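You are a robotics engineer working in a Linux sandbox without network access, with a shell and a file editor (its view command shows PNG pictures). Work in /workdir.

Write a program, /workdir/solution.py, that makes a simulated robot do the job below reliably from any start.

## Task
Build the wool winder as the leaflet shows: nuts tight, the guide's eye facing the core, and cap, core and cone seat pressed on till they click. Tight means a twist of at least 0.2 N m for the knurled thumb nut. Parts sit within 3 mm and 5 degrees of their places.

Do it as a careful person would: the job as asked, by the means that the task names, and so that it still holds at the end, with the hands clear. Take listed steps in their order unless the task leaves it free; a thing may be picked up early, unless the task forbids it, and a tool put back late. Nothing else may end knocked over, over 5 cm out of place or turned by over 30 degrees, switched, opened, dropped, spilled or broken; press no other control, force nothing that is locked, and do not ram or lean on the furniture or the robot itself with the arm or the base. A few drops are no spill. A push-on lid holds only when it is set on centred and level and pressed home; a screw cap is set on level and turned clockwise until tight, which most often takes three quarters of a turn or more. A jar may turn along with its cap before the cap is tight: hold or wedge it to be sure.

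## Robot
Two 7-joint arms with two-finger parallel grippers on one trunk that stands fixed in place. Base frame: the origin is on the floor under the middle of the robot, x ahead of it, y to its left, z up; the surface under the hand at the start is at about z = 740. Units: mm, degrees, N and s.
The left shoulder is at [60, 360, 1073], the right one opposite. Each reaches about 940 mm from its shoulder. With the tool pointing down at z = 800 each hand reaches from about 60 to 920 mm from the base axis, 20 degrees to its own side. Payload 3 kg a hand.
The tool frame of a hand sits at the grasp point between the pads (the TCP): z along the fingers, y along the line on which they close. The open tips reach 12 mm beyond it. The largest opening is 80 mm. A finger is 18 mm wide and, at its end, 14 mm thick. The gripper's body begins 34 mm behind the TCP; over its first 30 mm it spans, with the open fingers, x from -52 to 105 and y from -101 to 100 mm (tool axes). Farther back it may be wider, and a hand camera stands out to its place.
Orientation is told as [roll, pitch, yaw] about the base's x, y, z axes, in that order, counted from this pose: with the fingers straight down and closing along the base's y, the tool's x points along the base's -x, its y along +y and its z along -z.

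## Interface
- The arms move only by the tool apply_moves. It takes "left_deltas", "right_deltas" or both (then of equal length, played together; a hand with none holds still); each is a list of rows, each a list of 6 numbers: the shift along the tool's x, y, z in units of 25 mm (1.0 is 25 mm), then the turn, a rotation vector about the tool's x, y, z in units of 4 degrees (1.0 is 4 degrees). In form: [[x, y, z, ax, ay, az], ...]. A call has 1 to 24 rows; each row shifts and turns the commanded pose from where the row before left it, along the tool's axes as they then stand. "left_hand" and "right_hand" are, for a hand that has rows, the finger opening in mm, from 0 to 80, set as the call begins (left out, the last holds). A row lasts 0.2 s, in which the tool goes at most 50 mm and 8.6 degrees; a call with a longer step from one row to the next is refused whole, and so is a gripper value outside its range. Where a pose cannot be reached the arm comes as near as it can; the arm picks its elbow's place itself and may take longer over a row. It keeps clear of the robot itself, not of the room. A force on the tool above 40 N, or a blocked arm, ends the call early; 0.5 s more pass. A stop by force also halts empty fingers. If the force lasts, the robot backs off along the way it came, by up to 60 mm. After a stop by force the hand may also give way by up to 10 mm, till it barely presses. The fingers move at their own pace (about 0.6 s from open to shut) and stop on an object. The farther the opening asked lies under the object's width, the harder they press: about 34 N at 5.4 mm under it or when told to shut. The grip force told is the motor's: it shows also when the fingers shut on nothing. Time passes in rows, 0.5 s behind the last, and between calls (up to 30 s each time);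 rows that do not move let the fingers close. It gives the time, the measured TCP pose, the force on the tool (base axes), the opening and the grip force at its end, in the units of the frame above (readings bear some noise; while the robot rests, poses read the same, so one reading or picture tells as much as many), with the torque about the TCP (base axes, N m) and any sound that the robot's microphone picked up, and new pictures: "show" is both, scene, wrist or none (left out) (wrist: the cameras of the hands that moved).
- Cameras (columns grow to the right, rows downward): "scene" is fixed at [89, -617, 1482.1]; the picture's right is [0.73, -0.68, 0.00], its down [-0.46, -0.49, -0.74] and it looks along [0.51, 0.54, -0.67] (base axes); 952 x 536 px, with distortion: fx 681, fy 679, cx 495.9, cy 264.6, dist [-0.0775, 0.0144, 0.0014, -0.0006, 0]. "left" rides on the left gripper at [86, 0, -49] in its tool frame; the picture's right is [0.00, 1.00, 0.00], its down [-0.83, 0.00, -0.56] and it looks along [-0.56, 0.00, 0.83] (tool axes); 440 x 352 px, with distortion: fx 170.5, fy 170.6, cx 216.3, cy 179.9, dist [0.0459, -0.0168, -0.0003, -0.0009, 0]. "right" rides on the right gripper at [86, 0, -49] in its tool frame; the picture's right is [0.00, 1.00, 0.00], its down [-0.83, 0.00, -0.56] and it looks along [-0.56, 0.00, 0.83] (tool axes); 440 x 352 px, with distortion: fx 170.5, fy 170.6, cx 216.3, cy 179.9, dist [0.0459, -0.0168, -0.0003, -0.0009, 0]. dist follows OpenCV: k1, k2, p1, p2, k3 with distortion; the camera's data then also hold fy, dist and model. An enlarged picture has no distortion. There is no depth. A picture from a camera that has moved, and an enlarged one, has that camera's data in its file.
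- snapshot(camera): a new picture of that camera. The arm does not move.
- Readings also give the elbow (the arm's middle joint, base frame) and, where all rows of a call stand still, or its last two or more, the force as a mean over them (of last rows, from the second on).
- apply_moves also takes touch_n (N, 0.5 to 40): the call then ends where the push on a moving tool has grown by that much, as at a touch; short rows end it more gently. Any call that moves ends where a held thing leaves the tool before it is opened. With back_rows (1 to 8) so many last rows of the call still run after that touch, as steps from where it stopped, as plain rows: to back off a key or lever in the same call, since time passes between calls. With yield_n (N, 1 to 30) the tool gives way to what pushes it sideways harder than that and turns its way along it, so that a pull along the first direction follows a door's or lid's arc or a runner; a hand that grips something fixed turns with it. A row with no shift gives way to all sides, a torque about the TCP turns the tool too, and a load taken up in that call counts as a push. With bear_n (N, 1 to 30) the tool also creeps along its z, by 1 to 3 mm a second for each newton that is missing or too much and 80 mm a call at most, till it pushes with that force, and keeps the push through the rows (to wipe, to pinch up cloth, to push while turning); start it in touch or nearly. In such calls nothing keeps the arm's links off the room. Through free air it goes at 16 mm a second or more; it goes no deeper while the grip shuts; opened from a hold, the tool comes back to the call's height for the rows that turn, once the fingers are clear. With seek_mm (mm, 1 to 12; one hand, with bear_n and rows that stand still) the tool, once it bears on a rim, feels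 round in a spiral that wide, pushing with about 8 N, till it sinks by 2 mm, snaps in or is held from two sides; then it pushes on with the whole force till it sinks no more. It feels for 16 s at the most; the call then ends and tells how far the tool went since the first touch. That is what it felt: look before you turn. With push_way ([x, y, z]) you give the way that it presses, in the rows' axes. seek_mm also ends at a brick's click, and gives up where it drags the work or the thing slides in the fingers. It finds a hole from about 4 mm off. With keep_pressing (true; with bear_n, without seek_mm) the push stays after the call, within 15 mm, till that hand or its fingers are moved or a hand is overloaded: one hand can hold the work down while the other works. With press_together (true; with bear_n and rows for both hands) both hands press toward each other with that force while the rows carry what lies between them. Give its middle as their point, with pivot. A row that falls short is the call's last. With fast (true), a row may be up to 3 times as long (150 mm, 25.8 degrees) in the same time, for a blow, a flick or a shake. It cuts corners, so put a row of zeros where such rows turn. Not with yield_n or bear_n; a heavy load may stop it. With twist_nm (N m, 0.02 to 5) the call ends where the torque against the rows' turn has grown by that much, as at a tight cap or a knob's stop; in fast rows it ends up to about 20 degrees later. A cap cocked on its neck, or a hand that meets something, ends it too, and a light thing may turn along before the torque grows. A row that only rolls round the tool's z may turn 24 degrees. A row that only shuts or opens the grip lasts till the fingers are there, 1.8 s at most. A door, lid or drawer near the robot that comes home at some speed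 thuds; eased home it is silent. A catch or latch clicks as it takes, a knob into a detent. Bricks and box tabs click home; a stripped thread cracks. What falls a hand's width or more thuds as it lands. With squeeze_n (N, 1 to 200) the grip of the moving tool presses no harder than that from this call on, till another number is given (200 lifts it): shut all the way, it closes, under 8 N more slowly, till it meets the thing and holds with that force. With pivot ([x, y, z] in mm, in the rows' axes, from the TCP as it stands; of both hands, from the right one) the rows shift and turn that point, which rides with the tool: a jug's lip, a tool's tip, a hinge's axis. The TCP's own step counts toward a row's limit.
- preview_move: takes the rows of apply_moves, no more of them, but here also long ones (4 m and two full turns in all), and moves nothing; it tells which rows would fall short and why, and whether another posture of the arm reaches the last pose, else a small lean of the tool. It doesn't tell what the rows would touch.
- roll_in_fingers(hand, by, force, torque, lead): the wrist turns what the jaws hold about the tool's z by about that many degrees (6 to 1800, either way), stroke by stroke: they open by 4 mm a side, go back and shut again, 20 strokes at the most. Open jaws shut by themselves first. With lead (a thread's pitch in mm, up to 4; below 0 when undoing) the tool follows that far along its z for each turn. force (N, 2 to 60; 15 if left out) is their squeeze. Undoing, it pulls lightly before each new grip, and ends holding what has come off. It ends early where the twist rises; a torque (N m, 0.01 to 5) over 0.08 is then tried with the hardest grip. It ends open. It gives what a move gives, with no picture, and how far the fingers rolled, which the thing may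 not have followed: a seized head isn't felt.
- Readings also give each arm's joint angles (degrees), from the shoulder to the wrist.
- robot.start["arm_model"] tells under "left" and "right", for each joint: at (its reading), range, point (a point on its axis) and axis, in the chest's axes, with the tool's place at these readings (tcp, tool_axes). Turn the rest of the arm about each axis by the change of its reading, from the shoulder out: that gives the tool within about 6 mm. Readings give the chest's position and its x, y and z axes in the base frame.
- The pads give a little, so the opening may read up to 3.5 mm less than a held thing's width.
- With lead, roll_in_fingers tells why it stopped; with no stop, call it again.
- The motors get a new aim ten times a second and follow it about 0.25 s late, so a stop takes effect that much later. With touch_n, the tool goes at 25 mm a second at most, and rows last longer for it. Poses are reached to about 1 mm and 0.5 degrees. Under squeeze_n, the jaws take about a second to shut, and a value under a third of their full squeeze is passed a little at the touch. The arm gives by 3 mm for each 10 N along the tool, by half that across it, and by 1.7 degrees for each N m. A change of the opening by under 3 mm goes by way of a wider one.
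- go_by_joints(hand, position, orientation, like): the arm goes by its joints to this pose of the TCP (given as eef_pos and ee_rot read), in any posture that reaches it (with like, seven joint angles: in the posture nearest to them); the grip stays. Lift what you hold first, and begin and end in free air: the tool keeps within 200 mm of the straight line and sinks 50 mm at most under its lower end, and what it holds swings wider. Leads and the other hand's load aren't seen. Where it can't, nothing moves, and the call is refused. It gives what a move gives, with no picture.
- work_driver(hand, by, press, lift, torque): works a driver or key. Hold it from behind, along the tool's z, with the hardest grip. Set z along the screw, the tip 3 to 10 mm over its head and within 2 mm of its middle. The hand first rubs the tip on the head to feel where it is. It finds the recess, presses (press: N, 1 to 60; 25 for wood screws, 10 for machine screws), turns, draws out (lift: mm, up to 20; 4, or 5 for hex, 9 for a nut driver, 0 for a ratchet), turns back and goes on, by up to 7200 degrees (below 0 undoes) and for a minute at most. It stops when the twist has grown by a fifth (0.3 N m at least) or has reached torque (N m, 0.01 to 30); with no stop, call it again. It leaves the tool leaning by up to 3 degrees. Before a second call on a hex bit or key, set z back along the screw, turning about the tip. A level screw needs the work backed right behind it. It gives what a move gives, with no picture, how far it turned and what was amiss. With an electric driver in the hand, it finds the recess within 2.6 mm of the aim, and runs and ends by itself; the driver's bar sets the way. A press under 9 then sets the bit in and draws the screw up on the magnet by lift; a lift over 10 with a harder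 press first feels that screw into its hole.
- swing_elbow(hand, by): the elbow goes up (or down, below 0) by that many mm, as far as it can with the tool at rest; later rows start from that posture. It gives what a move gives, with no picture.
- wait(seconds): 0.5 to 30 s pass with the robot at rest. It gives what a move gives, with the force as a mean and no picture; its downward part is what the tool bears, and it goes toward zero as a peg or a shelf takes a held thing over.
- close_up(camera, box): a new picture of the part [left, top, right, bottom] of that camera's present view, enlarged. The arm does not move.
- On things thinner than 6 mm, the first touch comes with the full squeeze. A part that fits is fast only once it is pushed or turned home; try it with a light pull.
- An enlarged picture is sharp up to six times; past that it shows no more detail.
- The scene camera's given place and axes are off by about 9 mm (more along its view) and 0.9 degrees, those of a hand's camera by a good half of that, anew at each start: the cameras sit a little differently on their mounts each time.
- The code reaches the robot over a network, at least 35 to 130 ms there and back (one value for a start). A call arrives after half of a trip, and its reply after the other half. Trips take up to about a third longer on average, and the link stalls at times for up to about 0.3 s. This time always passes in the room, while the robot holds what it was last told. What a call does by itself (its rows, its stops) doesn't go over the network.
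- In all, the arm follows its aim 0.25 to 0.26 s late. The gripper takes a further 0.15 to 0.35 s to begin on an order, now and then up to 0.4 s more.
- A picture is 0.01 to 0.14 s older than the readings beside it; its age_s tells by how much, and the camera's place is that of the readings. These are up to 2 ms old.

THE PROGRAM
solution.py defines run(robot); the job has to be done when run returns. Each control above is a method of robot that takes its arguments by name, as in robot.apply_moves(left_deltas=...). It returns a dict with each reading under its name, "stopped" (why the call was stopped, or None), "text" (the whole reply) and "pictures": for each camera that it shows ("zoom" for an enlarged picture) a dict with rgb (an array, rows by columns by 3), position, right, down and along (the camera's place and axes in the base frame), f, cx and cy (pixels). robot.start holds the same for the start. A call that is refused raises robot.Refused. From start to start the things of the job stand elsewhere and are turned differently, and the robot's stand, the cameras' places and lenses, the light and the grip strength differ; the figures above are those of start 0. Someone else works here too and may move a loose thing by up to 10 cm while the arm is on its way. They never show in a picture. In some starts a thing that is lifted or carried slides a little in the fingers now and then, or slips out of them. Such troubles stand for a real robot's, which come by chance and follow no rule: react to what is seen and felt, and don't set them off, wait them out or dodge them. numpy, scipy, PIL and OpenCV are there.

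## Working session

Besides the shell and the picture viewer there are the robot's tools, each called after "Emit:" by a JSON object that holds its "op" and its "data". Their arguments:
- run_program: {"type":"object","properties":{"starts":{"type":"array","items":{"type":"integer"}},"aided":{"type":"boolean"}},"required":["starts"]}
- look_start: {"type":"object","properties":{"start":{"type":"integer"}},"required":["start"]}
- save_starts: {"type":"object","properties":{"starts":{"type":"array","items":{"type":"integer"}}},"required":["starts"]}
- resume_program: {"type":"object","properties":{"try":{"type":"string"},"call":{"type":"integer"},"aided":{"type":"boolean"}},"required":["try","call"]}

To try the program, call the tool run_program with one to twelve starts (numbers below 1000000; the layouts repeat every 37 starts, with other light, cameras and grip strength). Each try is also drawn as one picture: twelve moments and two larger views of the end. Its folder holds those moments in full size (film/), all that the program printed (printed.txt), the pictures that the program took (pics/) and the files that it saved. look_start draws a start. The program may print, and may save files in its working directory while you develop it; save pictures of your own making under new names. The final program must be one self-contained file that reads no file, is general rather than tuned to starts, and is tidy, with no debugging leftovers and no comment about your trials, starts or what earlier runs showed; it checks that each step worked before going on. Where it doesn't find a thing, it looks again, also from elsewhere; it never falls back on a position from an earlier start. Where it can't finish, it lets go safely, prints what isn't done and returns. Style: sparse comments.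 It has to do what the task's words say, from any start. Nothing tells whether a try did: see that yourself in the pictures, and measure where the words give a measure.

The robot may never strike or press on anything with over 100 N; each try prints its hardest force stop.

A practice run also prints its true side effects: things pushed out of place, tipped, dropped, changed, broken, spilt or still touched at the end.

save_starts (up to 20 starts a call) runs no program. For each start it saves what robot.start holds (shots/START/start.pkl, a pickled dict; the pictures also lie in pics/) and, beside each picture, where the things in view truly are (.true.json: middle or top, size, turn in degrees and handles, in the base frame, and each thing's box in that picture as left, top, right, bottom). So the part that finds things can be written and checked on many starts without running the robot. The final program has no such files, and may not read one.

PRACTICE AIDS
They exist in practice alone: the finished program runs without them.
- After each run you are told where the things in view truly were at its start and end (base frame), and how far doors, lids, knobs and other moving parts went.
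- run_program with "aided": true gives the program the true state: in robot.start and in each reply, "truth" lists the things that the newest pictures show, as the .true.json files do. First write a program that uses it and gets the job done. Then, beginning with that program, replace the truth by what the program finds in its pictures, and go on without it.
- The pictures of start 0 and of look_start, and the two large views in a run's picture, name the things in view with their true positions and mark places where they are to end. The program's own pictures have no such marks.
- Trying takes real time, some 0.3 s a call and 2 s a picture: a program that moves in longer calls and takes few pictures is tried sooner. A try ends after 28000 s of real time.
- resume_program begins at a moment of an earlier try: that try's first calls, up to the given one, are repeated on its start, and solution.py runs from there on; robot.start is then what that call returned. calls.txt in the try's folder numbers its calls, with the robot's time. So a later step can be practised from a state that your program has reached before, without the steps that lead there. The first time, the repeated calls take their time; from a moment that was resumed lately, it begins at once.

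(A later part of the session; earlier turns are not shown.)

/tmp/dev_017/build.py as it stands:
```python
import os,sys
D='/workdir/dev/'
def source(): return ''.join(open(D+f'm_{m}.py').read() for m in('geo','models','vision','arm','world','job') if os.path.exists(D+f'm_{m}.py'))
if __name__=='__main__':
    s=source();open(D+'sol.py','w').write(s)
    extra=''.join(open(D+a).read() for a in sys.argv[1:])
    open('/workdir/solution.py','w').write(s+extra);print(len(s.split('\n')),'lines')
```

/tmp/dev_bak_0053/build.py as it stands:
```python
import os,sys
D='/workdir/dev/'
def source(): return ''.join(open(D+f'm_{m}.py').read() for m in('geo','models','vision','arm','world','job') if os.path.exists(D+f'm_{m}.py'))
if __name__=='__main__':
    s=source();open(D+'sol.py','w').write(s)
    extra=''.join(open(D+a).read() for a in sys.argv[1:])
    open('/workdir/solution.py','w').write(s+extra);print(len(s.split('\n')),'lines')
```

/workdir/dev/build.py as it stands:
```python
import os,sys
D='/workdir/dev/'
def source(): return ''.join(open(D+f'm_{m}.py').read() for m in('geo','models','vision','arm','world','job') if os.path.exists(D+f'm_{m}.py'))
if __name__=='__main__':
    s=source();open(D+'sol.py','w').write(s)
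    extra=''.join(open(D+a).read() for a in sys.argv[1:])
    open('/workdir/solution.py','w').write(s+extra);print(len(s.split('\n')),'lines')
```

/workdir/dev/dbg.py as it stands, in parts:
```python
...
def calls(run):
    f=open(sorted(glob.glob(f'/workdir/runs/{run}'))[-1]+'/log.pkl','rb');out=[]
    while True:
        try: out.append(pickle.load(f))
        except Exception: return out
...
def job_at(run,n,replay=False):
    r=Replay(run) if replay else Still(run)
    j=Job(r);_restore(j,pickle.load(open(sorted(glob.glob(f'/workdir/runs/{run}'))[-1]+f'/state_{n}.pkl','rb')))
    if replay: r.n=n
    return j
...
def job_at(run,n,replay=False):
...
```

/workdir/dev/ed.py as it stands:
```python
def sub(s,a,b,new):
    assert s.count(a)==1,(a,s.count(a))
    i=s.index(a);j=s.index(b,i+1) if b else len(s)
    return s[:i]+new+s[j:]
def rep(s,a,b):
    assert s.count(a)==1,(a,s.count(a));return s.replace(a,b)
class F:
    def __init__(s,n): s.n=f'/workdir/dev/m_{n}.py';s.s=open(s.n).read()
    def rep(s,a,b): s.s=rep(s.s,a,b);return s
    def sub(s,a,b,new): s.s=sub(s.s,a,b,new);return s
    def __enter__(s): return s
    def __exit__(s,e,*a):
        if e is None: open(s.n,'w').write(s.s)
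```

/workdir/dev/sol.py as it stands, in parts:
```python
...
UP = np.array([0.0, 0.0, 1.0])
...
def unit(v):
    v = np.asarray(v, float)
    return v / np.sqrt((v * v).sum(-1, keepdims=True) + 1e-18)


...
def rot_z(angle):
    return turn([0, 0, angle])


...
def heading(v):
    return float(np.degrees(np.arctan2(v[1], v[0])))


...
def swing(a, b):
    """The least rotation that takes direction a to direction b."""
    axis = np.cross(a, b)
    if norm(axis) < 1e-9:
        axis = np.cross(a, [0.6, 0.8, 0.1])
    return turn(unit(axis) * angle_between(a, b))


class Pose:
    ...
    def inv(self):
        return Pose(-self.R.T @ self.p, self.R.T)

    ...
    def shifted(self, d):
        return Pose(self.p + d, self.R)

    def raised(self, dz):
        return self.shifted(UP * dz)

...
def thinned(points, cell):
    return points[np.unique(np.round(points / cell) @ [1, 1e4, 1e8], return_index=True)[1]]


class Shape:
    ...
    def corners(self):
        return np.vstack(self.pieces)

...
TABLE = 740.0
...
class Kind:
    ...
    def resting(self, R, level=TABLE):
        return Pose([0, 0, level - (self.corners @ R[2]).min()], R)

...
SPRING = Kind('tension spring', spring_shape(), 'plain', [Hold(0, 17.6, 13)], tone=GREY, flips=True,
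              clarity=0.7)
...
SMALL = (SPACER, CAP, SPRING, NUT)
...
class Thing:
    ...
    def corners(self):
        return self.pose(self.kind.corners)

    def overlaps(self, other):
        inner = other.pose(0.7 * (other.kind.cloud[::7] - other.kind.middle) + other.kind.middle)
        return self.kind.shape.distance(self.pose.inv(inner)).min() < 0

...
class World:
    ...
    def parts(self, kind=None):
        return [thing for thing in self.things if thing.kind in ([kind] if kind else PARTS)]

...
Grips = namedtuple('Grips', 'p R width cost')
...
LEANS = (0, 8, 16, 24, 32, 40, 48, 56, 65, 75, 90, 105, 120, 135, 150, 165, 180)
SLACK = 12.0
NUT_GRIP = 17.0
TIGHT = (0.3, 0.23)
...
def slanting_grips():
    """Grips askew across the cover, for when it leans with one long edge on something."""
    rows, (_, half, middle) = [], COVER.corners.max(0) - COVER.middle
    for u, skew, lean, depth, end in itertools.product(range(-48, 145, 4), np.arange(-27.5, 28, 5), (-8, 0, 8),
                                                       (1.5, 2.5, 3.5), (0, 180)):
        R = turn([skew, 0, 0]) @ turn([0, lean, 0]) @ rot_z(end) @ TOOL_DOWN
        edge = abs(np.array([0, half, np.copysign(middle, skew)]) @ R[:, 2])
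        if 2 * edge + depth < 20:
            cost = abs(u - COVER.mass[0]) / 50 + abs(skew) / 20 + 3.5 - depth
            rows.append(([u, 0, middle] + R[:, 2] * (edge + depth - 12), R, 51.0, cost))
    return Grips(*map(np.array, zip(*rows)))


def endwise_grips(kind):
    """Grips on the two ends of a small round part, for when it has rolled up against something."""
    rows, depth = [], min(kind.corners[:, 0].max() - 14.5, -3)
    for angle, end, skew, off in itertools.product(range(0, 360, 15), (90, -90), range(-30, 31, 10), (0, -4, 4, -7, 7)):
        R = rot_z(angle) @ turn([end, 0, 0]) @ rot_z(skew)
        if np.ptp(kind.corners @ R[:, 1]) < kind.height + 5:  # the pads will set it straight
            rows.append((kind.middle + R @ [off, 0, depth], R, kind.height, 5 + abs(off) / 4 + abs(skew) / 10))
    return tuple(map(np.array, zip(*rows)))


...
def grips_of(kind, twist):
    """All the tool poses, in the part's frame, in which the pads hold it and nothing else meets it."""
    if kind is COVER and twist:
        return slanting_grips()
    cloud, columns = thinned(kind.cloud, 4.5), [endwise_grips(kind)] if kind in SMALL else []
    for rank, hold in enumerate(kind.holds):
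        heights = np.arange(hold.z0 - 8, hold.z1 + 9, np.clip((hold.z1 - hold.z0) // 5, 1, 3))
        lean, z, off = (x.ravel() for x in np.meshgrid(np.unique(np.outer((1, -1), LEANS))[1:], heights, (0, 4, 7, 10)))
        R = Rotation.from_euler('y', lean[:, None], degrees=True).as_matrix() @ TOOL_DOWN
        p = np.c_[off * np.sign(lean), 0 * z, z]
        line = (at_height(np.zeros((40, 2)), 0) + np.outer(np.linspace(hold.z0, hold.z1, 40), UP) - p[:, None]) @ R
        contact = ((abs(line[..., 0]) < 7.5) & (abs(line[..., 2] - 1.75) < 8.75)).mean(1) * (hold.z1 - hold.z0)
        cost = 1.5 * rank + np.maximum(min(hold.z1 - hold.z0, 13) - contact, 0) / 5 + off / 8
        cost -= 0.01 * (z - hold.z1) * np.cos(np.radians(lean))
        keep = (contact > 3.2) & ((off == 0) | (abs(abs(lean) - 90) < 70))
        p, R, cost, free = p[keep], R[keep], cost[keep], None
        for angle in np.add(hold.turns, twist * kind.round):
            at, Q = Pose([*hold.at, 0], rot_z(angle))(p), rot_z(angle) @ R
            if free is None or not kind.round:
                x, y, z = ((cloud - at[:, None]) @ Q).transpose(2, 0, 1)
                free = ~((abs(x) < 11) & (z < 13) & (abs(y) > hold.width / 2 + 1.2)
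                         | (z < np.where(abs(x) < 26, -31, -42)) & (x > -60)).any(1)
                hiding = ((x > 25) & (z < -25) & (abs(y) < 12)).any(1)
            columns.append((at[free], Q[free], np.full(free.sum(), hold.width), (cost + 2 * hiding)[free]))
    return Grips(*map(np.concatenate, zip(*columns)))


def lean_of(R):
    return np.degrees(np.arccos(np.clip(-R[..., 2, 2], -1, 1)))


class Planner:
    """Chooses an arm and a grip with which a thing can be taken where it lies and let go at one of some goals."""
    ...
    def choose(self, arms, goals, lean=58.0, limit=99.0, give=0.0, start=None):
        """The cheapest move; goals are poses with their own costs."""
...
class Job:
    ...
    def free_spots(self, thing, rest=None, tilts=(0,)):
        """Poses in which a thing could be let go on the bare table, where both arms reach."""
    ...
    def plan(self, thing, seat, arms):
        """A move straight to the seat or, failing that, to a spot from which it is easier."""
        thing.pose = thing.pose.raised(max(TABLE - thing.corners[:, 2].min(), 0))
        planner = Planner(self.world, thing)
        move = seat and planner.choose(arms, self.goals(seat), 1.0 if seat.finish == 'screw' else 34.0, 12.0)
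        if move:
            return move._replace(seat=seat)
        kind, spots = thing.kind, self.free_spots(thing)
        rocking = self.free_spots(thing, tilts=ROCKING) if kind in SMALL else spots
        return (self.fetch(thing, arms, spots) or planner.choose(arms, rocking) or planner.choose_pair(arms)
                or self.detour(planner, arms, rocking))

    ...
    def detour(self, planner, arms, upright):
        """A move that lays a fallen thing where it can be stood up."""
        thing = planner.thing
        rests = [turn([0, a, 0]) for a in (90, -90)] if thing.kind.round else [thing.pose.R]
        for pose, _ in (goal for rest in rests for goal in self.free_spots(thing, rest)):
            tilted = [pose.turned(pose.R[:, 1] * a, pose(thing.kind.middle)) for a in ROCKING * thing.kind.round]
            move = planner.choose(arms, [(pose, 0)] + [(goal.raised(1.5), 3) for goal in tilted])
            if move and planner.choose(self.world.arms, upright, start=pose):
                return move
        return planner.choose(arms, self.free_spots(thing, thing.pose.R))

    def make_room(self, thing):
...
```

Emit:
{"op": "run_program", "data": {"starts": [32,3,14]}}

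```text
start 32: the program ran to its end; ended at 427 s after 268 calls; force stops 1, the hardest at 40 N; side effects: none; picture: runs/038_start32/film.png
truly, at the start (base frame, mm): large white gear middle [406.0, 145.0, 762.0], turned -65.0 degrees; yellow gear middle [519.0, 195.0, 751.0], turned 24.0 degrees; small orange gear middle [471.0, 297.0, 762.0], turned -177.0 degrees; black spacer middle [476.0, 401.0, 752.0], turned -6.0 degrees; black spacer middle [820.0, 273.0, 752.0], turned 40.0 degrees; gear cover middle [739.0, 283.0, 757.0], turned -99.0 degrees; red crank middle [664.0, -183.0, 768.0], turned -36.0 degrees; black platter middle [416.0, -396.0, 760.0], turned 2.0 degrees; yarn guide middle [694.0, -412.0, 807.0], turned -1.0 degrees; white tension disc middle [715.0, 25.0, 744.0], turned -8.0 degrees; white tension disc middle [729.0, -96.0, 744.0], turned -80.0 degrees; tension spring middle [861.0, -356.0, 749.0], turned 111.0 degrees; black axle cap middle [748.0, -179.0, 748.0], turned -141.0 degrees; teal core middle [407.0, -169.0, 781.0], turned -168.0 degrees; knurled thumb nut middle [472.0, -155.0, 748.0], turned -56.0 degrees; knurled thumb nut middle [768.0, -29.0, 748.0], turned 174.0 degrees
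truly, at the end (base frame, mm): large white gear middle [406.0, 145.0, 762.0], turned -65.0 degrees; yellow gear middle [519.0, 195.0, 751.0], turned 24.0 degrees; small orange gear middle [471.0, 297.0, 762.0], turned -177.0 degrees; black spacer middle [476.0, 401.0, 752.0], turned -6.0 degrees; black spacer middle [379.0, 258.0, 752.0], turned 83.0 degrees; gear cover middle [739.0, 283.0, 757.0], turned -99.0 degrees; red crank middle [664.0, -183.0, 768.0], turned -36.0 degrees; black platter middle [416.0, -396.0, 760.0], turned 2.0 degrees; yarn guide middle [694.0, -412.0, 807.0], turned -1.0 degrees; white tension disc middle [715.0, 25.0, 744.0], turned -8.0 degrees; white tension disc middle [729.0, -96.0, 744.0], turned -80.0 degrees; tension spring middle [379.0, -37.0, 749.0], turned -135.0 degrees; black axle cap middle [442.0, 20.0, 748.0], turned 161.0 degrees; teal core middle [407.0, -169.0, 781.0], turned -168.0 degrees; knurled thumb nut middle [472.0, -155.0, 748.0], turned -56.0 degrees; knurled thumb nut middle [768.0, -29.0, 748.0], turned 174.0 degrees
cpu 55 s, clock 427 s

start 3: the program ran to its end; ended at 669 s after 392 calls; force stops 0; side effects: none; picture: runs/038_start3/film.png
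truly, at the start (base frame, mm): large white gear middle [744.0, 240.0, 762.0], turned 151.0 degrees; yellow gear middle [546.0, 447.0, 751.0], turned -30.0 degrees; small orange gear middle [603.0, 521.0, 762.0], turned 108.0 degrees; black spacer middle [680.0, 405.0, 752.0], turned -13.0 degrees; black spacer middle [608.0, 474.0, 752.0], turned -73.0 degrees; gear cover middle [767.0, 439.0, 757.0], turned -92.0 degrees; red crank middle [613.0, -21.0, 773.0], turned -144.0 degrees; black platter middle [469.0, -110.0, 760.0], turned 140.0 degrees; yarn guide middle [761.0, -176.0, 807.0], turned -2.0 degrees; white tension disc middle [545.0, -100.0, 744.0], turned 67.0 degrees; white tension disc middle [419.0, -6.0, 744.0], turned 141.0 degrees; tension spring middle [721.0, 15.0, 749.0], turned 134.0 degrees; black axle cap middle [617.0, -83.0, 748.0], turned 5.0 degrees; teal core middle [450.0, 65.0, 781.0], turned -66.0 degrees; knurled thumb nut middle [414.0, 279.0, 748.0], turned 30.0 degrees; knurled thumb nut middle [626.0, 419.0, 748.0], turned -29.0 degrees
truly, at the end (base frame, mm): large white gear middle [744.0, 240.0, 762.0], turned 151.0 degrees; yellow gear middle [546.0, 447.0, 751.0], turned -30.0 degrees; small orange gear middle [603.0, 521.0, 762.0], turned 108.0 degrees; black spacer middle [378.0, 123.0, 752.0], turned -172.0 degrees; black spacer middle [608.0, 474.0, 752.0], turned -73.0 degrees; gear cover middle [767.0, 439.0, 757.0], turned -92.0 degrees; red crank middle [613.0, -21.0, 773.0], turned -144.0 degrees; black platter middle [469.0, -110.0, 760.0], turned 140.0 degrees; yarn guide middle [761.0, -176.0, 807.0], turned -2.0 degrees; white tension disc middle [545.0, -100.0, 744.0], turned 67.0 degrees; white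 tension disc middle [419.0, -6.0, 744.0], turned 141.0 degrees; tension spring middle [439.0, 163.0, 747.0], turned -82.0 degrees; black axle cap middle [380.0, -180.0, 748.0], turned -95.0 degrees; teal core middle [450.0, 65.0, 781.0], turned -66.0 degrees; knurled thumb nut middle [414.0, 279.0, 748.0], turned 30.0 degrees; knurled thumb nut middle [626.0, 419.0, 748.0], turned -29.0 degrees
cpu 105 s, clock 669 s

start 14: the program ran to its end; ended at 694 s after 419 calls; force stops 0; side effects: none; picture: runs/038_start14/film.png
truly, at the start (base frame, mm): large white gear middle [936.0, 287.0, 762.0], turned 98.0 degrees; yellow gear middle [471.0, 344.0, 751.0], turned -85.0 degrees; small orange gear middle [651.0, 364.0, 762.0], turned -145.0 degrees; black spacer middle [489.0, 178.0, 752.0], turned 98.0 degrees; black spacer middle [888.0, 391.0, 752.0], turned -131.0 degrees; gear cover middle [795.0, 262.0, 757.0], turned -90.0 degrees; red crank middle [770.0, -232.0, 764.0], turned 123.0 degrees; black platter middle [525.0, -86.0, 760.0], turned 103.0 degrees; yarn guide middle [846.0, -373.0, 807.0], turned 0.0 degrees; white tension disc middle [776.0, -425.0, 744.0], turned 16.0 degrees; white tension disc middle [524.0, -224.0, 744.0], turned -50.0 degrees; tension spring middle [826.0, -138.0, 749.0], turned -165.0 degrees; black axle cap middle [692.0, -248.0, 748.0], turned -155.0 degrees; teal core middle [685.0, -321.0, 781.0], turned 88.0 degrees; knurled thumb nut middle [716.0, 282.0, 748.0], turned 47.0 degrees; knurled thumb nut middle [775.0, -62.0, 748.0], turned 38.0 degrees
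truly, at the end (base frame, mm): 
cpu 106 s, clock 694 s
```

```bash
cd /workdir; for s in 32 3 14; do echo "--- $s"; grep -vE "examine|  load|unwind|meeting" runs/038_start$s/notes.txt | sed -E 's/ +/ /g; s/ roll .*//; s/error.*//; s/ [0-9]+s\]/]/; s/(\.[0-9])[0-9]/\1/g; s/tension //g; s/axle //g' | cut -c1-130 | head -75; done
```

```text
--- 32
[35] study ((crank 0.7)) [ 663.8 -183.5 767.5] [-0.1 0.0 0.9]
[35] exp: no move
[39] grasp right spring tcp in part [ 0. 0. 16.] lean 8.0
[42] shut 12.5 
[48] set down spring [439.1 20.3 748.7]
[56] grasp right spring tcp in part [ 0. 0. 19.] lean 40.0
[59] shut 12.6 
[64] set down spring [399.6 259.6 750.1]
[66] search spring 0
[73] study ((spacer 0.2) (cap 0.1) (spring 0.5)) [400.5 257.3 744.4] [-0.4 -0.8 0.0]
[73] exp: skew spring -21.4 22
[77] exp: no move
[80] grasp right cap tcp in part [ 0. 0. 16.] lean 0.0
[83] shut 17.5 
[89] set down cap [440.7 20.2 748.1 ]
[97] grasp right cap tcp in part [-0. 0. 18.] lean 40.0
[100] shut 17.3 
[106] set down cap [439.0 19.5 751.2]
[108] search cap 0
[115] study ((spacer 0.4) (cap 0.6) (spring 0.3)) [439.1 15.1 748.4] [-0.8 -0.5 -0.0]
[115] exp: skew cap -15.1 22
[125] grasp left spacer tcp in part [-0. 0. 25.] lean 24.0
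[128] shut 15.6 
[133] set down spacer [379.9 40.4 752.5]
[135] search spacer 0
[142] study ((spacer 0.6) (cap 0.4) (spring 0.3)) [379.5 43.2 747.1] [-0.8 0.5 -0. ]
[142] exp: skew spacer 3.1 22
[144] grasp right spacer tcp in part [ 6.5 4. 12.5] lean 0.5
[147] shut 25.0 
[153] set down spacer [677.7 -39.1 747.0]
[155] exp: at edge [90.3 55.1 8. ]
[155] search spacer 0
[164] comb spacer 0.1 [568.8 -40.1 759.3] [-0.1 0.9 -0.0] (2.0 2.0 2.0)
[171] study ((spacer 0.6) (cap 0.2) (spring 0.3)) [676.8 -38.7 746.3] [-0.0 1. -0.0]
[171] exp: done
[171] == aside spring [-206.0 -222.1 6.6] [ 0.8 -0.4 0.0]
[177] grasp left spring tcp in part [10. 0. 7.] lean 0.9
[180] shut 12.5 
[184] set down spring [380.1 259.3 747.3]
[186] == aside spring [-208.0 -242.6 6.2] [ 0. -1. 0.]
[190] study ((spring 0.5)) [378.7 259.7 745.3 ] [-1. 0.0 -0. ]
[196] grasp left spring tcp in part [10. -0. 16.] lean 49.2
[199] shut 12.3 
[203] set down spring [380.3 -39.1 749.9]
[205] == aside cap [ 36.0 -183.4 8.8] [ 0.5 -0.8 -0.0]
[213] grasp right cap tcp in part [ 7. 0. 18.] lean 25.3
[216] shut 16.6 
[221] set down cap [441.2 20.0 749.5]
[223] == aside spacer [89.8 54.2 6.1] [-1. -0.0 -0.0]
[232] grasp left spacer tcp in part [ 6.5 7. 12.5] lean 0.6
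[236] shut 24.8 
[242] set down spacer [439.7 -79.1 747.8]
[244] == aside spacer [ 130.4 -182.8 7.8] [0.8 0.5 0. ]
[249] study ((spacer 0.8)) [439.9 -78.8 746.5] [ 0.4 -0.8 0.0]
[255] grasp right spacer tcp in part [10. 0. 1.] lean 44.8
[258] shut 14.3 
[264] set down spacer [380.0 260.7 753.2]
--- 3
[36] study ((crank 0.6)) [612.6 -21.0 771.7] [0.2 0.1 0.9]
[42] grasp left spring tcp in part [-6.7 1.8 22. ] lean 24.0
[45] shut 12.2 
[51] set down spring [440.4 159.7 750. ]
[53] search spring 0
[61] study ((spacer 0.2) (cap 0.2) (spring 0.5)) [442.7 159.7 745.7] [0.8 0.4 0.0]
[61] exp: skew spring -19.6 28
[61] exp: no move
[67] grasp right cap tcp in part [ 6.7 -1.8 18. ] lean 24.0
[71] shut 16.6 
[77] set down cap [379.6 199.2 752.1]
[79] search cap 0
[90] study ((spacer 0.2) (cap 0.5) (spring 0.4) (spacer 0.3) (cap 0.6) (spring 0.3)) [375.4 202.6 748.1] [-0.8 -0.5 0.0]
[90] exp: skew cap 9.4 28
[93] grasp left cap tcp in part [5.5 4. 8. ] lean 2.5
[96] shut 15.3 
[102] set down cap [677.5 129.4 750.4]
[104] exp: at edge [121.8 56.1 8.9]
[104] search cap 0
[112] comb cap 0.1 [554.4 167.1 778.5] [ 0.0 1. -0. ] (2.0 2.0 2.0)
[118] study ((spacer 0.3) (cap 0.5) (spring 0.4)) [677.7 131.3 748.8 ] [-0.1 0.9 0.0]
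[124] grasp left spacer tcp in part [-0. 0. 22.] lean 24.0
[127] shut 14.6 
[134] set down spacer [ 380.0 -160.0 752.7]
[136] search spacer 0
[143] study ((spacer 0.7) (cap 0.3) (spring 0.4)) [ 380.0 -155.3 746.2] [ 0. -1. -0.0]
[143] exp: skew spacer 2.6 24
[145] grasp right spacer tcp in part [ 6.5 -7. 12.5] lean 0.8
[148] shut 24.5 
[154] set down spacer [674.6 70.9 755.1]
[156] exp: at edge [180.3 53.2 8. ]
[156] search spacer 0
[164] comb spacer 0.1 [541.1 101.9 759.0] [-0.9 -0.1 0. ] (2.1 2.0 2.0)
[171] study ((spacer 0.6) (cap 0.3) (spring 0.2)) [682.8 71.8 746.9] [ 0.0 -1. -0.0]
[171] exp: done
[171] == aside spring [ 91.4 -178.6 7.5] [-0.4 0.8 0.0]
[179] grasp left spring tcp in part [ 7.9 -0. 8.8 ] lean 2.1
[183] shut 20.2 
[184] TROUBLE Trouble('the fingers did not get the spring')
[185] == aside spring [ 91.6 -178.3 7.1] [-0.4 0.8 0.0]
[189] study ((spring 0.5)) [442.7 160.0 746.2] [-0.8 -0.4 0.1]
[196] grasp right spring tcp in part [ 9.2 -3.8 12.3 ] lean 16.3
[199] shut 21.0 
[200] TROUBLE Trouble('the fingers did not get the spring')
[201] == aside spring [ 91.1 -178.5 7.7] [ 0.4 -0.8 0.1]
[206] study ((spring 0.6)) [445.3 160.3 746.4] [-0.8 -0.5 0.0]
[212] grasp left spring tcp in part [ 7.9 -0. 8.8 ] lean 2.2
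[215] shut 17.8 
[221] set down spring [439.5 160.8 746.3]
[223] == aside spring [ 90.3 -181.8 6.7] [-0. -1. 0.]
[227] study ((spring 0.6)) [441.3 152.2 745.9] [0.9 0.1 0.0]
[233] grasp left spring tcp in part [ 7.9 -0. 8.8 ] lean 1.9
[236] shut 20.9 
[237] TROUBLE Trouble('the fingers did not get the spring')
[238] == aside spring [ 99.2 -180.2 7.0] [-0.1 0.9 0.0]
[243] study ((spring 0.5)) [441.2 151.8 745.5] [ 0.9 0.1 -0. ]
[250] grasp left spring tcp in part [ 7.9 -0. 8.8 ] lean 0.1
[253] shut 21.0 
[254] TROUBLE Trouble('the fingers did not get the spring')
[255] == aside spring [ 99.3 -180.1 6.8] [-0.1 0.9 -0. ]
[262] study ((spring 0.3) (spring 0.5)) [441.9 146.7 746.6] [-0.9 -0.1 0.0]
[270] grasp left spring tcp in part [ 7.9 -0. 8.8 ] lean 1.1
[274] shut 18.0 
[280] set down spring [439.6 159.1 746.9]
[282] == aside cap [119.9 56.3 9.0] [-0.9 -0.1 0.0]
[291] grasp left cap tcp in part [5.5 4. 8. ] lean 3.6
[295] shut 15.4 
[301] set down cap [380.5 -81.2 749.3 ]
[303] == aside cap [ 332.4 -240.9 9.2] [-0. -1. 0.]
[308] study ((cap 0.6)) [380.8 -81.1 749.6] [-1. 0.0 0.0]
[314] grasp right cap tcp in part [10. -0. 14.] lean 47.7
[317] shut 16.9 
[323] set down cap [ 380.2 -180.2 750.1 ]
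[325] == aside spacer [179.4 61.4 7.1] [ 1. 0.0 -0.0]
[328] TROUBLE Blocked('the right arm did not get through')
--- 14
[35] study ((crank 0.7)) [ 769.7 -231.8 763.0] [ 0.2 -0.3 0.9]
[41] grasp right spring tcp in part [-0. -0. 22.] lean 40.0
[44] shut 12.5 
[50] set down spring [ 440.4 -200.7 748.9]
[52] search spring 0
[58] study ((spacer 0.2) (cap 0.1) (spring 0.7)) [ 442.0 -201.2 746.2] [ 0.8 -0.4 -0.0]
[58] exp: skew spring 16.7 24
[60] grasp right spring tcp in part [7.9 6.8 7.5] lean 1.0
[63] shut 18.0 
[67] set down spring [566.4 -20.5 747.1]
[69] exp: at edge [ 121.4 -105.6 6.5]
[69] search spring 0
[77] comb spring 0.2 [625.2 -76.2 758.1 ] [-0.9 -0.3 -0.0] (2.0 2.0 2.0)
[84] study ((spacer 0.1) (cap 0.1) (spring 0.6)) [569.7 -20.3 746.8] [-0.0 -1. 0.0]
[84] exp: no move
[87] grasp right cap tcp in part [ 0. 0. 16.] lean 0.0
[90] shut 16.6 
[95] set down cap [479.6 -0.2 747.6]
[103] grasp right cap tcp in part [-0. 0. 18.] lean 40.0
[106] shut 16.8 
[112] set down cap [479.7 0.3 751.4 ]
[114] search cap 0
[121] study ((spacer 0.3) (cap 0.6) (spring 0.3)) [478. -1.3 749.3 ] [-0.8 -0.5 0.0]
[121] exp: skew cap 19.0 18
[123] grasp left cap tcp in part [ 5.5 -3.9 8.6] lean 2.1
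[126] shut 15.5 
[132] set down cap [729.6 70.5 747.5]
[134] exp: at edge [30.5 57.6 8.9]
[134] search cap 0
[142] comb cap 0.0 [604.8 113.0 760.6 ] [1. 0. 0.0] (2.0 2.0 2.0)
[148] study ((spacer 0.4) (cap 0.6) (spring 0.4)) [728.4 71.4 749.2] [ 0.1 -0.9 0.0]
[158] grasp left spacer tcp in part [ 0. 0. 22.] lean 0.0
[161] shut 15.2 
[167] set down spacer [480.1 179.5 752.9]
[175] grasp left spacer tcp in part [ 0. 0. 22.] lean 40.0
[178] shut 15.2 
[184] set down spacer [478.8 80.0 753. ]
[186] search spacer 0
[193] study ((spacer 0.7) (cap 0.3) (spring 0.4)) [483.0 84.2 746.3] [-0.8 0.5 -0.0]
[193] exp: skew spacer -0.6 14
[195] grasp right spacer tcp in part [ 6.5 7. 12.5] lean 1.2
[198] shut 24.9 
[204] set down spacer [727.7 -18.0 747.6]
[206] exp: at edge [119.1 55.6 8. ]
[206] search spacer 0
[214] comb spacer 0.1 [629.3 -76.9 759.4] [-0.9 -0.3 -0.0] (2.0 2.0 2.0)
[221] study ((spacer 0.6) (cap 0.4) (spring 0.2)) [727.7 -19.0 746.8] [ 0.0 -1. -0.0]
[221] exp: done
[221] == aside spring [ 121.2 -102.3 6.8] [ 1. -0.0 0.0]
[228] grasp right spring tcp in part [7.9 7. 8.8 ] lean 2.2
[231] shut 17.6 
[238] set down spring [499.6 19.8 746.9]
[240] == aside spring [ 80.9 -172.4 6.6] [-1. 0. -0.]
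[246] study ((spring 0.5)) [505.1 18.9 744.8] [ 0.0 -1. -0. ]
[256] grasp left spring tcp in part [ 7.9 -0. 8.8 ] lean 0.4
[260] shut 17.9 
[266] set down spring [499.8 19.4 745.5 ]
[268] == aside spring [ 81.3 -172.2 6.6] [-1. 0. -0.]
[274] study ((spring 0.6)) [500.6 19.7 745.6] [ 0.0 -1. 0.0]
[280] TROUBLE Trouble('the spring could not be taken')
[280] search spring 0
[290] study ((spacer 0.1) (cap 0.2) (spring 0.4) (spacer 0.2) (cap 0.1) (spring 0.5)) [499.7 19.5 745.5] [-0.2 -0.9 -0.0]
[290] == aside spring [ 81.2 -172.2 5.6] [ 0.9 -0.2 -0.0]
[296] grasp left spring tcp in part [10. -0. 1.] lean 25.1
[299] shut 12.2 
[305] set down spring [499.7 19.6 751.1]
[307] == aside cap [29.6 56.4 9.2] [0.9 0.1 0.0]
[317] grasp left cap tcp in part [ 5.5 -7. 8. ] lean 2.0
[320] shut 15.4 
[326] set down cap [499.5 99.6 749.1]
[328] == aside cap [ 1.1 -172.4 9. ] [-0. -1. 0.]
[333] study ((cap 0.5)) [499.6 99.8 749.5] [-1. -0.0 0.0]
[339] grasp right cap tcp in part [10. -0. 14.] lean 44.9
[342] shut 16.7 
[348] set down cap [420.6 159.3 749.7]
```

```bash
cd /workdir; for s in 3 14; do echo "--- $s"; grep -vE "  load|meeting" runs/038_start$s/notes.txt | sed -E 's/ +/ /g; s/ roll .*//; s/error.*//; s/ [0-9]+s\]/]/; s/(\.[0-9])[0-9]/\1/g; s/tension //g; s/axle //g' | awk -F'[][]' '$2>=323' | cut -c1-200; done; cd dev; export OMP_NUM_THREADS=1 OPENBLAS_NUM_THREADS=1; python - <<'EOF'
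from dbg import *
L=calls('038_start32')
for n,(name,k,r) in enumerate(L):
    if r.get('stopped') and 'touch' not in r['stopped']: print(n,name,{a:(len(b) if isinstance(b,list) else b) for a,b in k.items()},r['stopped'][:200],r['left_eef_pos'],r['right_eef_pos'],r['left_contact_force'],r['right_contact_force'])
L=calls('038_start3')
for n in range(323,331):
    name,k,r=L[n];print(n,name,{a:(len(b) if isinstance(b,list) else b) for a,b in k.items()},r.get('stopped'),r.get('right_eef_pos'),r.get('right_ee_rot'),r.get('right_joint angles'),[x[:200] for x in r['text'].split('\n') if 'reach' in x])
EOF
```

```text
--- 3
[323] set down cap [ 380.2 -180.2 750.1 ]
[325] == aside spacer [179.4 61.4 7.1] [ 1. 0.0 -0.0]
[328] TROUBLE Blocked('the right arm did not get through')
[332] == aside spacer [179.4 61.4 8.4] [ 1. 0.0 -0.0]
[336] examine spacer ((spacer 0.2)) [ 0.0 0.0 -1.3]
[336] TROUBLE Trouble('the spacer could not be taken')
[336] search spacer 0
[344] comb spacer 0.0 [538.5 51.0 759.4] [-0.9 0.3 0. ] (2.0 2.0 2.0)
[351] study ((spacer 0.7) (cap 0.3) (spring 0.4)) [682.8 71.7 746.8] [ 0.0 -1. -0.0]
[351] == aside spacer [179.5 61.3 7.0] [ 1. 0.0 -0.0]
[355] examine spacer ((spacer 0.6)) [ 0.0 -0.0 -1.4]
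[357] grasp right spacer tcp in part [ 6.5 -0. 12.5] lean 1.1
[360] shut 24.7 
[366] set down spacer [380.6 -79.5 748.0]
[368] == aside spacer [ 330.7 -240.8 8.2] [-0. -1. 0.]
[373] study ((spacer 0.8)) [379.6 -79.9 746.6] [1. 0.0 0. ]
[377] examine spacer ((spacer 0.6)) [-0.0 0.0 -1.6]
[379] grasp left spacer tcp in part [10. 0. 1.] lean 45.8
[382] shut 14.0 
[388] set down spacer [380.0 120.4 754.0]
[391] unwind left (-130.7 52.9 118.9 147.0 -46.9 72.7 19.2)
--- 14
[326] set down cap [499.5 99.6 749.1]
[328] == aside cap [ 1.1 -172.4 9. ] [-0. -1. 0.]
[333] study ((cap 0.5)) [499.6 99.8 749.5] [-1. -0.0 0.0]
[337] examine cap ((cap 0.4)) [ 0.0 -0.0 -0.1 ]
[339] grasp right cap tcp in part [10. -0. 14.] lean 44.9
[342] shut 16.7 
[348] set down cap [420.6 159.3 749.7]
[350] == aside spacer [120.1 55.6 6.8] [ 1. 0.0 -0.0]
[354] examine spacer ((spacer 0.6)) [ 0.1 -0.0 -1.3]
[356] grasp right spacer tcp in part [ 6.5 -7. 12.5] lean 1.0
[359] shut 24.8 
[365] set down spacer [501.2 99.0 747.4]
[367] == aside spacer [ 1.7 -170.7 8.0] [-0. -1. 0.]
[372] study ((spacer 0.7)) [500.8 99.9 747.2 ] [ 1. -0. -0.0]
[376] examine spacer ((spacer 0.9)) [ 0.0 0.0 -1.1]
[378] grasp left spacer tcp in part [10. 0. 1.] lean 44.0
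[382] shut 14.5 
[383] TROUBLE Blocked('the left arm did not get through')
[393] set down spacer [500.2 99.2 748.3]
[395] == aside spacer [ 1.5 -171.7 8.2] [ 0. 1. -0.0]
[400] study ((spacer 0.7)) [500.0 99.2 747.7] [ 1. -0.0 -0.0]
[404] examine spacer ((spacer 0.9)) [-0.0 -0.0 -1.0]
[406] grasp right spacer tcp in part [10. 0. 1.] lean 44.3
[410] shut 14.2 
[415] set down spacer [400.3 240.1 752.9]
[418] unwind right (-142.6 41.8 127.4 148.9 -35.6 64.6 10.7)
48 apply_moves {'right_deltas': 4, 'touch_n': 4.0} stopped in row 4 (right hand): the force on the tool changed by as much as was asked; the commanded pose now lies on the row's line, as far along as the tool got [432.0, 479.9, 1030.7] [437.0, 16.5, 756.6] [0.8, -0.4, -0.5] [0.0, 0.4, -0.5]
65 apply_moves {'right_deltas': 1, 'right_hand': 24.6} stopped in row 1 (right hand): the force on the tool passed its limit at 40 N (the readings are from after the stop); the commanded pose is now the measured one [431.9, 479.9, 1030.8] [396.1, 251.9, 755.0] [0.2, 0.3, 0.4] [-0.4, -1.5, 2.5]
89 apply_moves {'right_deltas': 4, 'touch_n': 4.0} stopped in row 4 (right hand): the force on the tool changed by as much as was asked; the commanded pose now lies on the row's line, as far along as the tool got [433.3, 477.4, 1031.1] [440.6, 19.3, 754.4] [0.0, 0.2, -0.7] [0.2, 0.0, -0.6]
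106 apply_moves {'right_deltas': 4, 'touch_n': 4.0} stopped in row 4 (right hand): the force on the tool changed by as much as was asked; the commanded pose now lies on the row's line, as far along as the tool got [433.4, 477.5, 1031.1] [432.6, 16.0, 755.1] [-0.1, 0.5, 0.7] [-0.5, -0.1, 1.2]
133 apply_moves {'left_deltas': 4, 'touch_n': 4.0} stopped in row 4 (left hand): the force on the tool changed by as much as was asked; the commanded pose now lies on the row's line, as far along as the tool got [390.3, 33.7, 756.1] [433.6, -479.5, 1030.6] [0.3, 0.3, 0.7] [0.2, 0.4, 0.2]
153 apply_moves {'right_deltas': 4, 'touch_n': 4.0} stopped in row 4 (right hand): the force on the tool changed by as much as was asked; the commanded pose now lies on the row's line, as far along as the tool got [429.3, 481.3, 1029.2] [683.7, -38.7, 754.0] [0.1, -0.5, 0.4] [-0.6, -0.5, -0.1]
184 apply_moves {'left_deltas': 4, 'touch_n': 4.0} stopped in row 4 (left hand): the force on the tool changed by as much as was asked; the commanded pose now lies on the row's line, as far along as the tool got [378.2, 259.4, 755.2] [428.7, -478.4, 1029.1] [0.0, 0.1, 0.0] [-0.9, 0.0, 0.0]
203 apply_moves {'left_deltas': 4, 'touch_n': 4.0} stopped in row 4 (left hand): the force on the tool changed by as much as was asked; the commanded pose now lies on the row's line, as far along as the tool got [376.0, -31.6, 759.2] [428.7, -478.4, 1029.1] [-0.1, -0.2, 0.0] [-0.4, 0.7, -0.1]
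221 apply_moves {'right_deltas': 4, 'touch_n': 4.0} stopped in row 4 (right hand): the force on the tool changed by as much as was asked; the commanded pose now lies on the row's line, as far along as the tool got [430.2, 479.9, 1030.1] [445.7, 17.5, 762.5] [0.3, 0.0, 0.6] [-0.4, -0.1, 0.8]
242 apply_moves {'left_deltas': 4, 'touch_n': 4.0} stopped in row 4 (left hand): the force on the tool changed by as much as was asked; the commanded pose now lies on the row's line, as far along as the tool got [431.5, -83.8, 752.4] [429.9, -480.1, 1030.1] [0.3, 0.2, 0.6] [0.4, 0.3, -0.7]
264 apply_moves {'right_deltas': 4, 'touch_n': 4.0} stopped in row 4 (right hand): the force on the tool changed by as much as was asked; the commanded pose now lies on the row's line, as far along as the tool got [429.2, 477.8, 1032.8] [376.4, 254.5, 767.4] [-0.5, -0.4, -0.9] [0.4, -0.6, 0.6]
323 apply_moves {'right_deltas': 4, 'touch_n': 4.0} stopped in row 4 (right hand): the force on the tool changed by as much as was asked; the commanded pose now lies on the row's line, as far along as the tool got [376.3, -186.8, 757.5] [0.0, -28.0, 60.0] [-51.5, 47.2, 49.6, 147.7, -146.4, 12.7, 71.2] []
324 apply_moves {'right_deltas': 1, 'right_hand': 28.9} None [376.3, -186.8, 757.5] [0.0, -28.0, 59.5] [-51.8, 47.4, 49.8, 147.8, -146.4, 13.2, 71.5] []
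325 apply_moves {'right_deltas': 3} None [368.4, -198.1, 796.9] [0.0, -28.0, 59.5] [-57.7, 38.6, 55.6, 152.0, -143.1, 7.9, 71.8] []
326 preview_move {'right_deltas': 16} None None None None ['every row is in reach']
327 preview_move {'right_deltas': 16} None None None None ['every row is in reach']
328 apply_moves {'right_deltas': 13} None [501.9, -277.0, 894.1] [6.9, -16.7, 36.5] [-2.4, 19.9, 1.4, 121.5, -151.2, -32.9, 117.9] ['right hand out of reach, approached as far as the arm can: row 8 (row 8: joint 6, 7 at its end (1 is at the shoulder); short by 50.0 mm and 8.0 degrees)']
329 apply_moves {'left_deltas': 1} None [501.6, -277.2, 894.1] [6.8, -16.7, 36.5] [-2.4, 19.8, 1.4, 121.6, -151.3, -32.8, 117.9] []
330 go_by_joints {'hand': 'left', 'position': 3, 'orientation': 3, 'like': 7} None [501.6, -277.2, 894.2] [6.8, -16.7, 36.5] [-2.4, 19.8, 1.4, 121.6, -151.3, -32.8, 117.9] []
```

```bash
cd /workdir/dev; cat > /tmp/e.py <<'EOF'
from ed import F
with F('job') as f:
    f.rep("R, kind.height, 5 + abs(off) / 4 + abs(skew) / 10))", "R, kind.height + 3, abs(off) / 4 + abs(skew) / 10))")
    f.rep("kind.height + 5:  # the pads will set it straight", "kind.height + 5:")
    f.rep("    return tuple(map(np.array, zip(*rows)))\n", "    return Grips(*map(np.array, zip(*rows)))\n")
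    f.rep("    cloud, columns = thinned(kind.cloud, 4.5), [endwise_grips(kind)] if kind in SMALL else []\n",
          "    if twist == ENDWISE:\n        return endwise_grips(kind)\n    cloud, columns = thinned(kind.cloud, 4.5), []\n")
    f.rep("SLACK = 12.0\n", "ENDWISE = 90\nSLACK = 12.0\n")
    f.rep("""        return planner.choose(arms, self.free_spots(thing, thing.pose.R))
""", """        spots = self.free_spots(thing, thing.pose.R)
        move = planner.choose(arms, spots)
        if move is None and thing.kind in SMALL:
            return Planner(self.world, thing, twist=ENDWISE).choose(arms, spots)
        return move
""")
    f.rep("""        thing.pose = thing.pose.raised(max(TABLE - thing.corners[:, 2].min(), 0))
""", """        thing.lay_flush()
""")
with F('world') as f:
    f.rep("""    def overlaps(self, other):
""", '''    def lay_flush(self):
        """Mends a pose that dips into the table, or in which a small part lies on it not quite level."""
        axis, low = self.pose.axis, self.corners[:, 2].min()
        if self.kind in SMALL and abs(axis[2]) < 0.15 and low < TABLE + 1.5:
            level = self.kind.resting(swing(axis, unit(axis * [1, 1, 0])) @ self.pose.R)
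            self.pose = level.shifted((self.centre - level(self.kind.middle)) * [1, 1, 0])
        else:
            self.pose = self.pose.raised(max(TABLE - low, 0))

    def overlaps(self, other):
''')
EOF
PYTHONPATH=. python /tmp/e.py; python build.py hook.py; ls ../runs/038_start3/state* ../runs/038_start14/state*
cat > t14.py <<'EOF'
from dbg import *
def show(run,n,kind,cases):
    j=job_at(run,n);w=j.world
    for a in w.arms:a.load=None
    if w.parts(kind) and kind.count==1: w.things.remove(w.parts(kind)[0])
    for c,ax in cases:
        R=swing(UP,unit(np.array(ax,float)));R=R@rot_z(heading(R[2]));t=Thing(kind,Pose(np.array(c)-R@kind.middle,R));w.things.append(t)
        t0=time.time();m=j.plan(t,None,w.arms)
        print(c,ax,m and (m.arm.side,float(m.width),m.grip.inv.p,round(lean_of((t.pose@m.grip.inv).R)),m.goal and (m.goal(kind.middle),m.goal.axis),bool(m.then)),round(time.time()-t0,1))
        w.things.remove(t)
show('038_start3',184,SPRING,(([442.7,159.7,745.7],[0.87,0.48,0.05]),([442.7,160,746.2],[-0.87,-0.45,0.12]),([441.3,152.2,745.9],[0.98,0.15,0.05]),([441.9,146.7,746.6],[-0.98,-0.15,0.05]),([440,160,746.6],[-1,0,0]),([440,160,746.6],[0,1,0])))
show('038_start14',280,SPRING,(([505.1,18.9,744.8],[0.05,-1,0]),([500.6,19.7,745.6],[0.05,-1,0.05])))
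show('036_start32',442,SPRING,(([516.5,-111.4,746.6],[0.45,0.85,-0.1]),([515.2,-111.1,746.2],[0.4,0.87,0]),([515.6,-111.6,746.2],[0.62,0.75,0]),([517.8,-112.1,746.6],[0.5,0.8,0])))
EOF
export OMP_NUM_THREADS=1 OPENBLAS_NUM_THREADS=1; python t14.py
```

```text
2466 lines
../runs/038_start14/state_280.pkl
../runs/038_start14/state_383.pkl
../runs/038_start3/state_184.pkl
../runs/038_start3/state_200.pkl
../runs/038_start3/state_237.pkl
../runs/038_start3/state_254.pkl
../runs/038_start3/state_328.pkl
../runs/038_start3/state_336.pkl
[442.7, 159.7, 745.7] [0.87, 0.48, 0.05] ('left', 13.0, array([10., -0., 16.]), 25, (array([440.  , 160.  , 748.05]), array([-0.98,  0.  , -0.21])), False) 2.9
[442.7, 160, 746.2] [-0.87, -0.45, 0.12] ('left', 13.0, array([10.,  0., 10.]), 15, (array([440.  , 160.  , 746.55]), array([ 0.,  1., -0.])), False) 4.1
[441.3, 152.2, 745.9] [0.98, 0.15, 0.05] ('left', 20.6, array([ 7.95, -0.  ,  8.8 ]), 0, (array([ 400.  , -180.  ,  746.55]), array([ 0.93, -0.36,  0.  ])), False) 7.5
[441.9, 146.7, 746.6] [-0.98, -0.15, 0.05] ('left', 20.6, array([ 7.95, -0.  ,  8.8 ]), 0, (array([ 400.  , -180.  ,  746.55]), array([-0.93,  0.36,  0.  ])), False) 8.3
[440, 160, 746.6] [-1, 0, 0] ('left', 13.0, array([10., -0., 16.]), 50, (array([380.  , -80.  , 749.97]), array([-0.  , -0.21,  0.98])), False) 0.8
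[440, 160, 746.6] [0, 1, 0] ('left', 13.0, array([10., -0., 16.]), 50, (array([ 400.  , -180.  ,  749.97]), array([ 0.18, -0.1 ,  0.98])), False) 0.8
[505.1, 18.9, 744.8] [0.05, -1, 0] ('left', 13.0, array([10., -0.,  7.]), 25, (array([500.  ,  20.  , 748.05]), array([ 0.  ,  0.98, -0.21])), False) 6.2
[500.6, 19.7, 745.6] [0.05, -1, 0.05] ('left', 13.0, array([10., -0.,  7.]), 25, (array([500.  ,  20.  , 748.05]), array([ 0.  ,  0.98, -0.21])), False) 6.0
[516.5, -111.4, 746.6] [0.45, 0.85, -0.1] ('right', 20.6, array([ 7.95, -6.06,  5.3 ]), 0, (array([ 380.  , -200.  ,  746.55]), array([ 0.47,  0.88, -0.  ])), False) 4.5
[515.2, -111.1, 746.2] [0.4, 0.87, 0] ('right', 20.6, array([ 7.95, -6.06,  5.3 ]), 0, (array([ 380.  , -200.  ,  746.55]), array([0.42, 0.91, 0.  ])), False) 4.7
[515.6, -111.6, 746.2] [0.62, 0.75, 0] None 4.7
[517.8, -112.1, 746.6] [0.5, 0.8, 0] None 4.6
```

```bash
cd /workdir/dev; python final.py; python build.py hook.py
```

```text
unused def press 2287
unused def screw 2323
unused var spent 868
2434 lines
2466 lines
```

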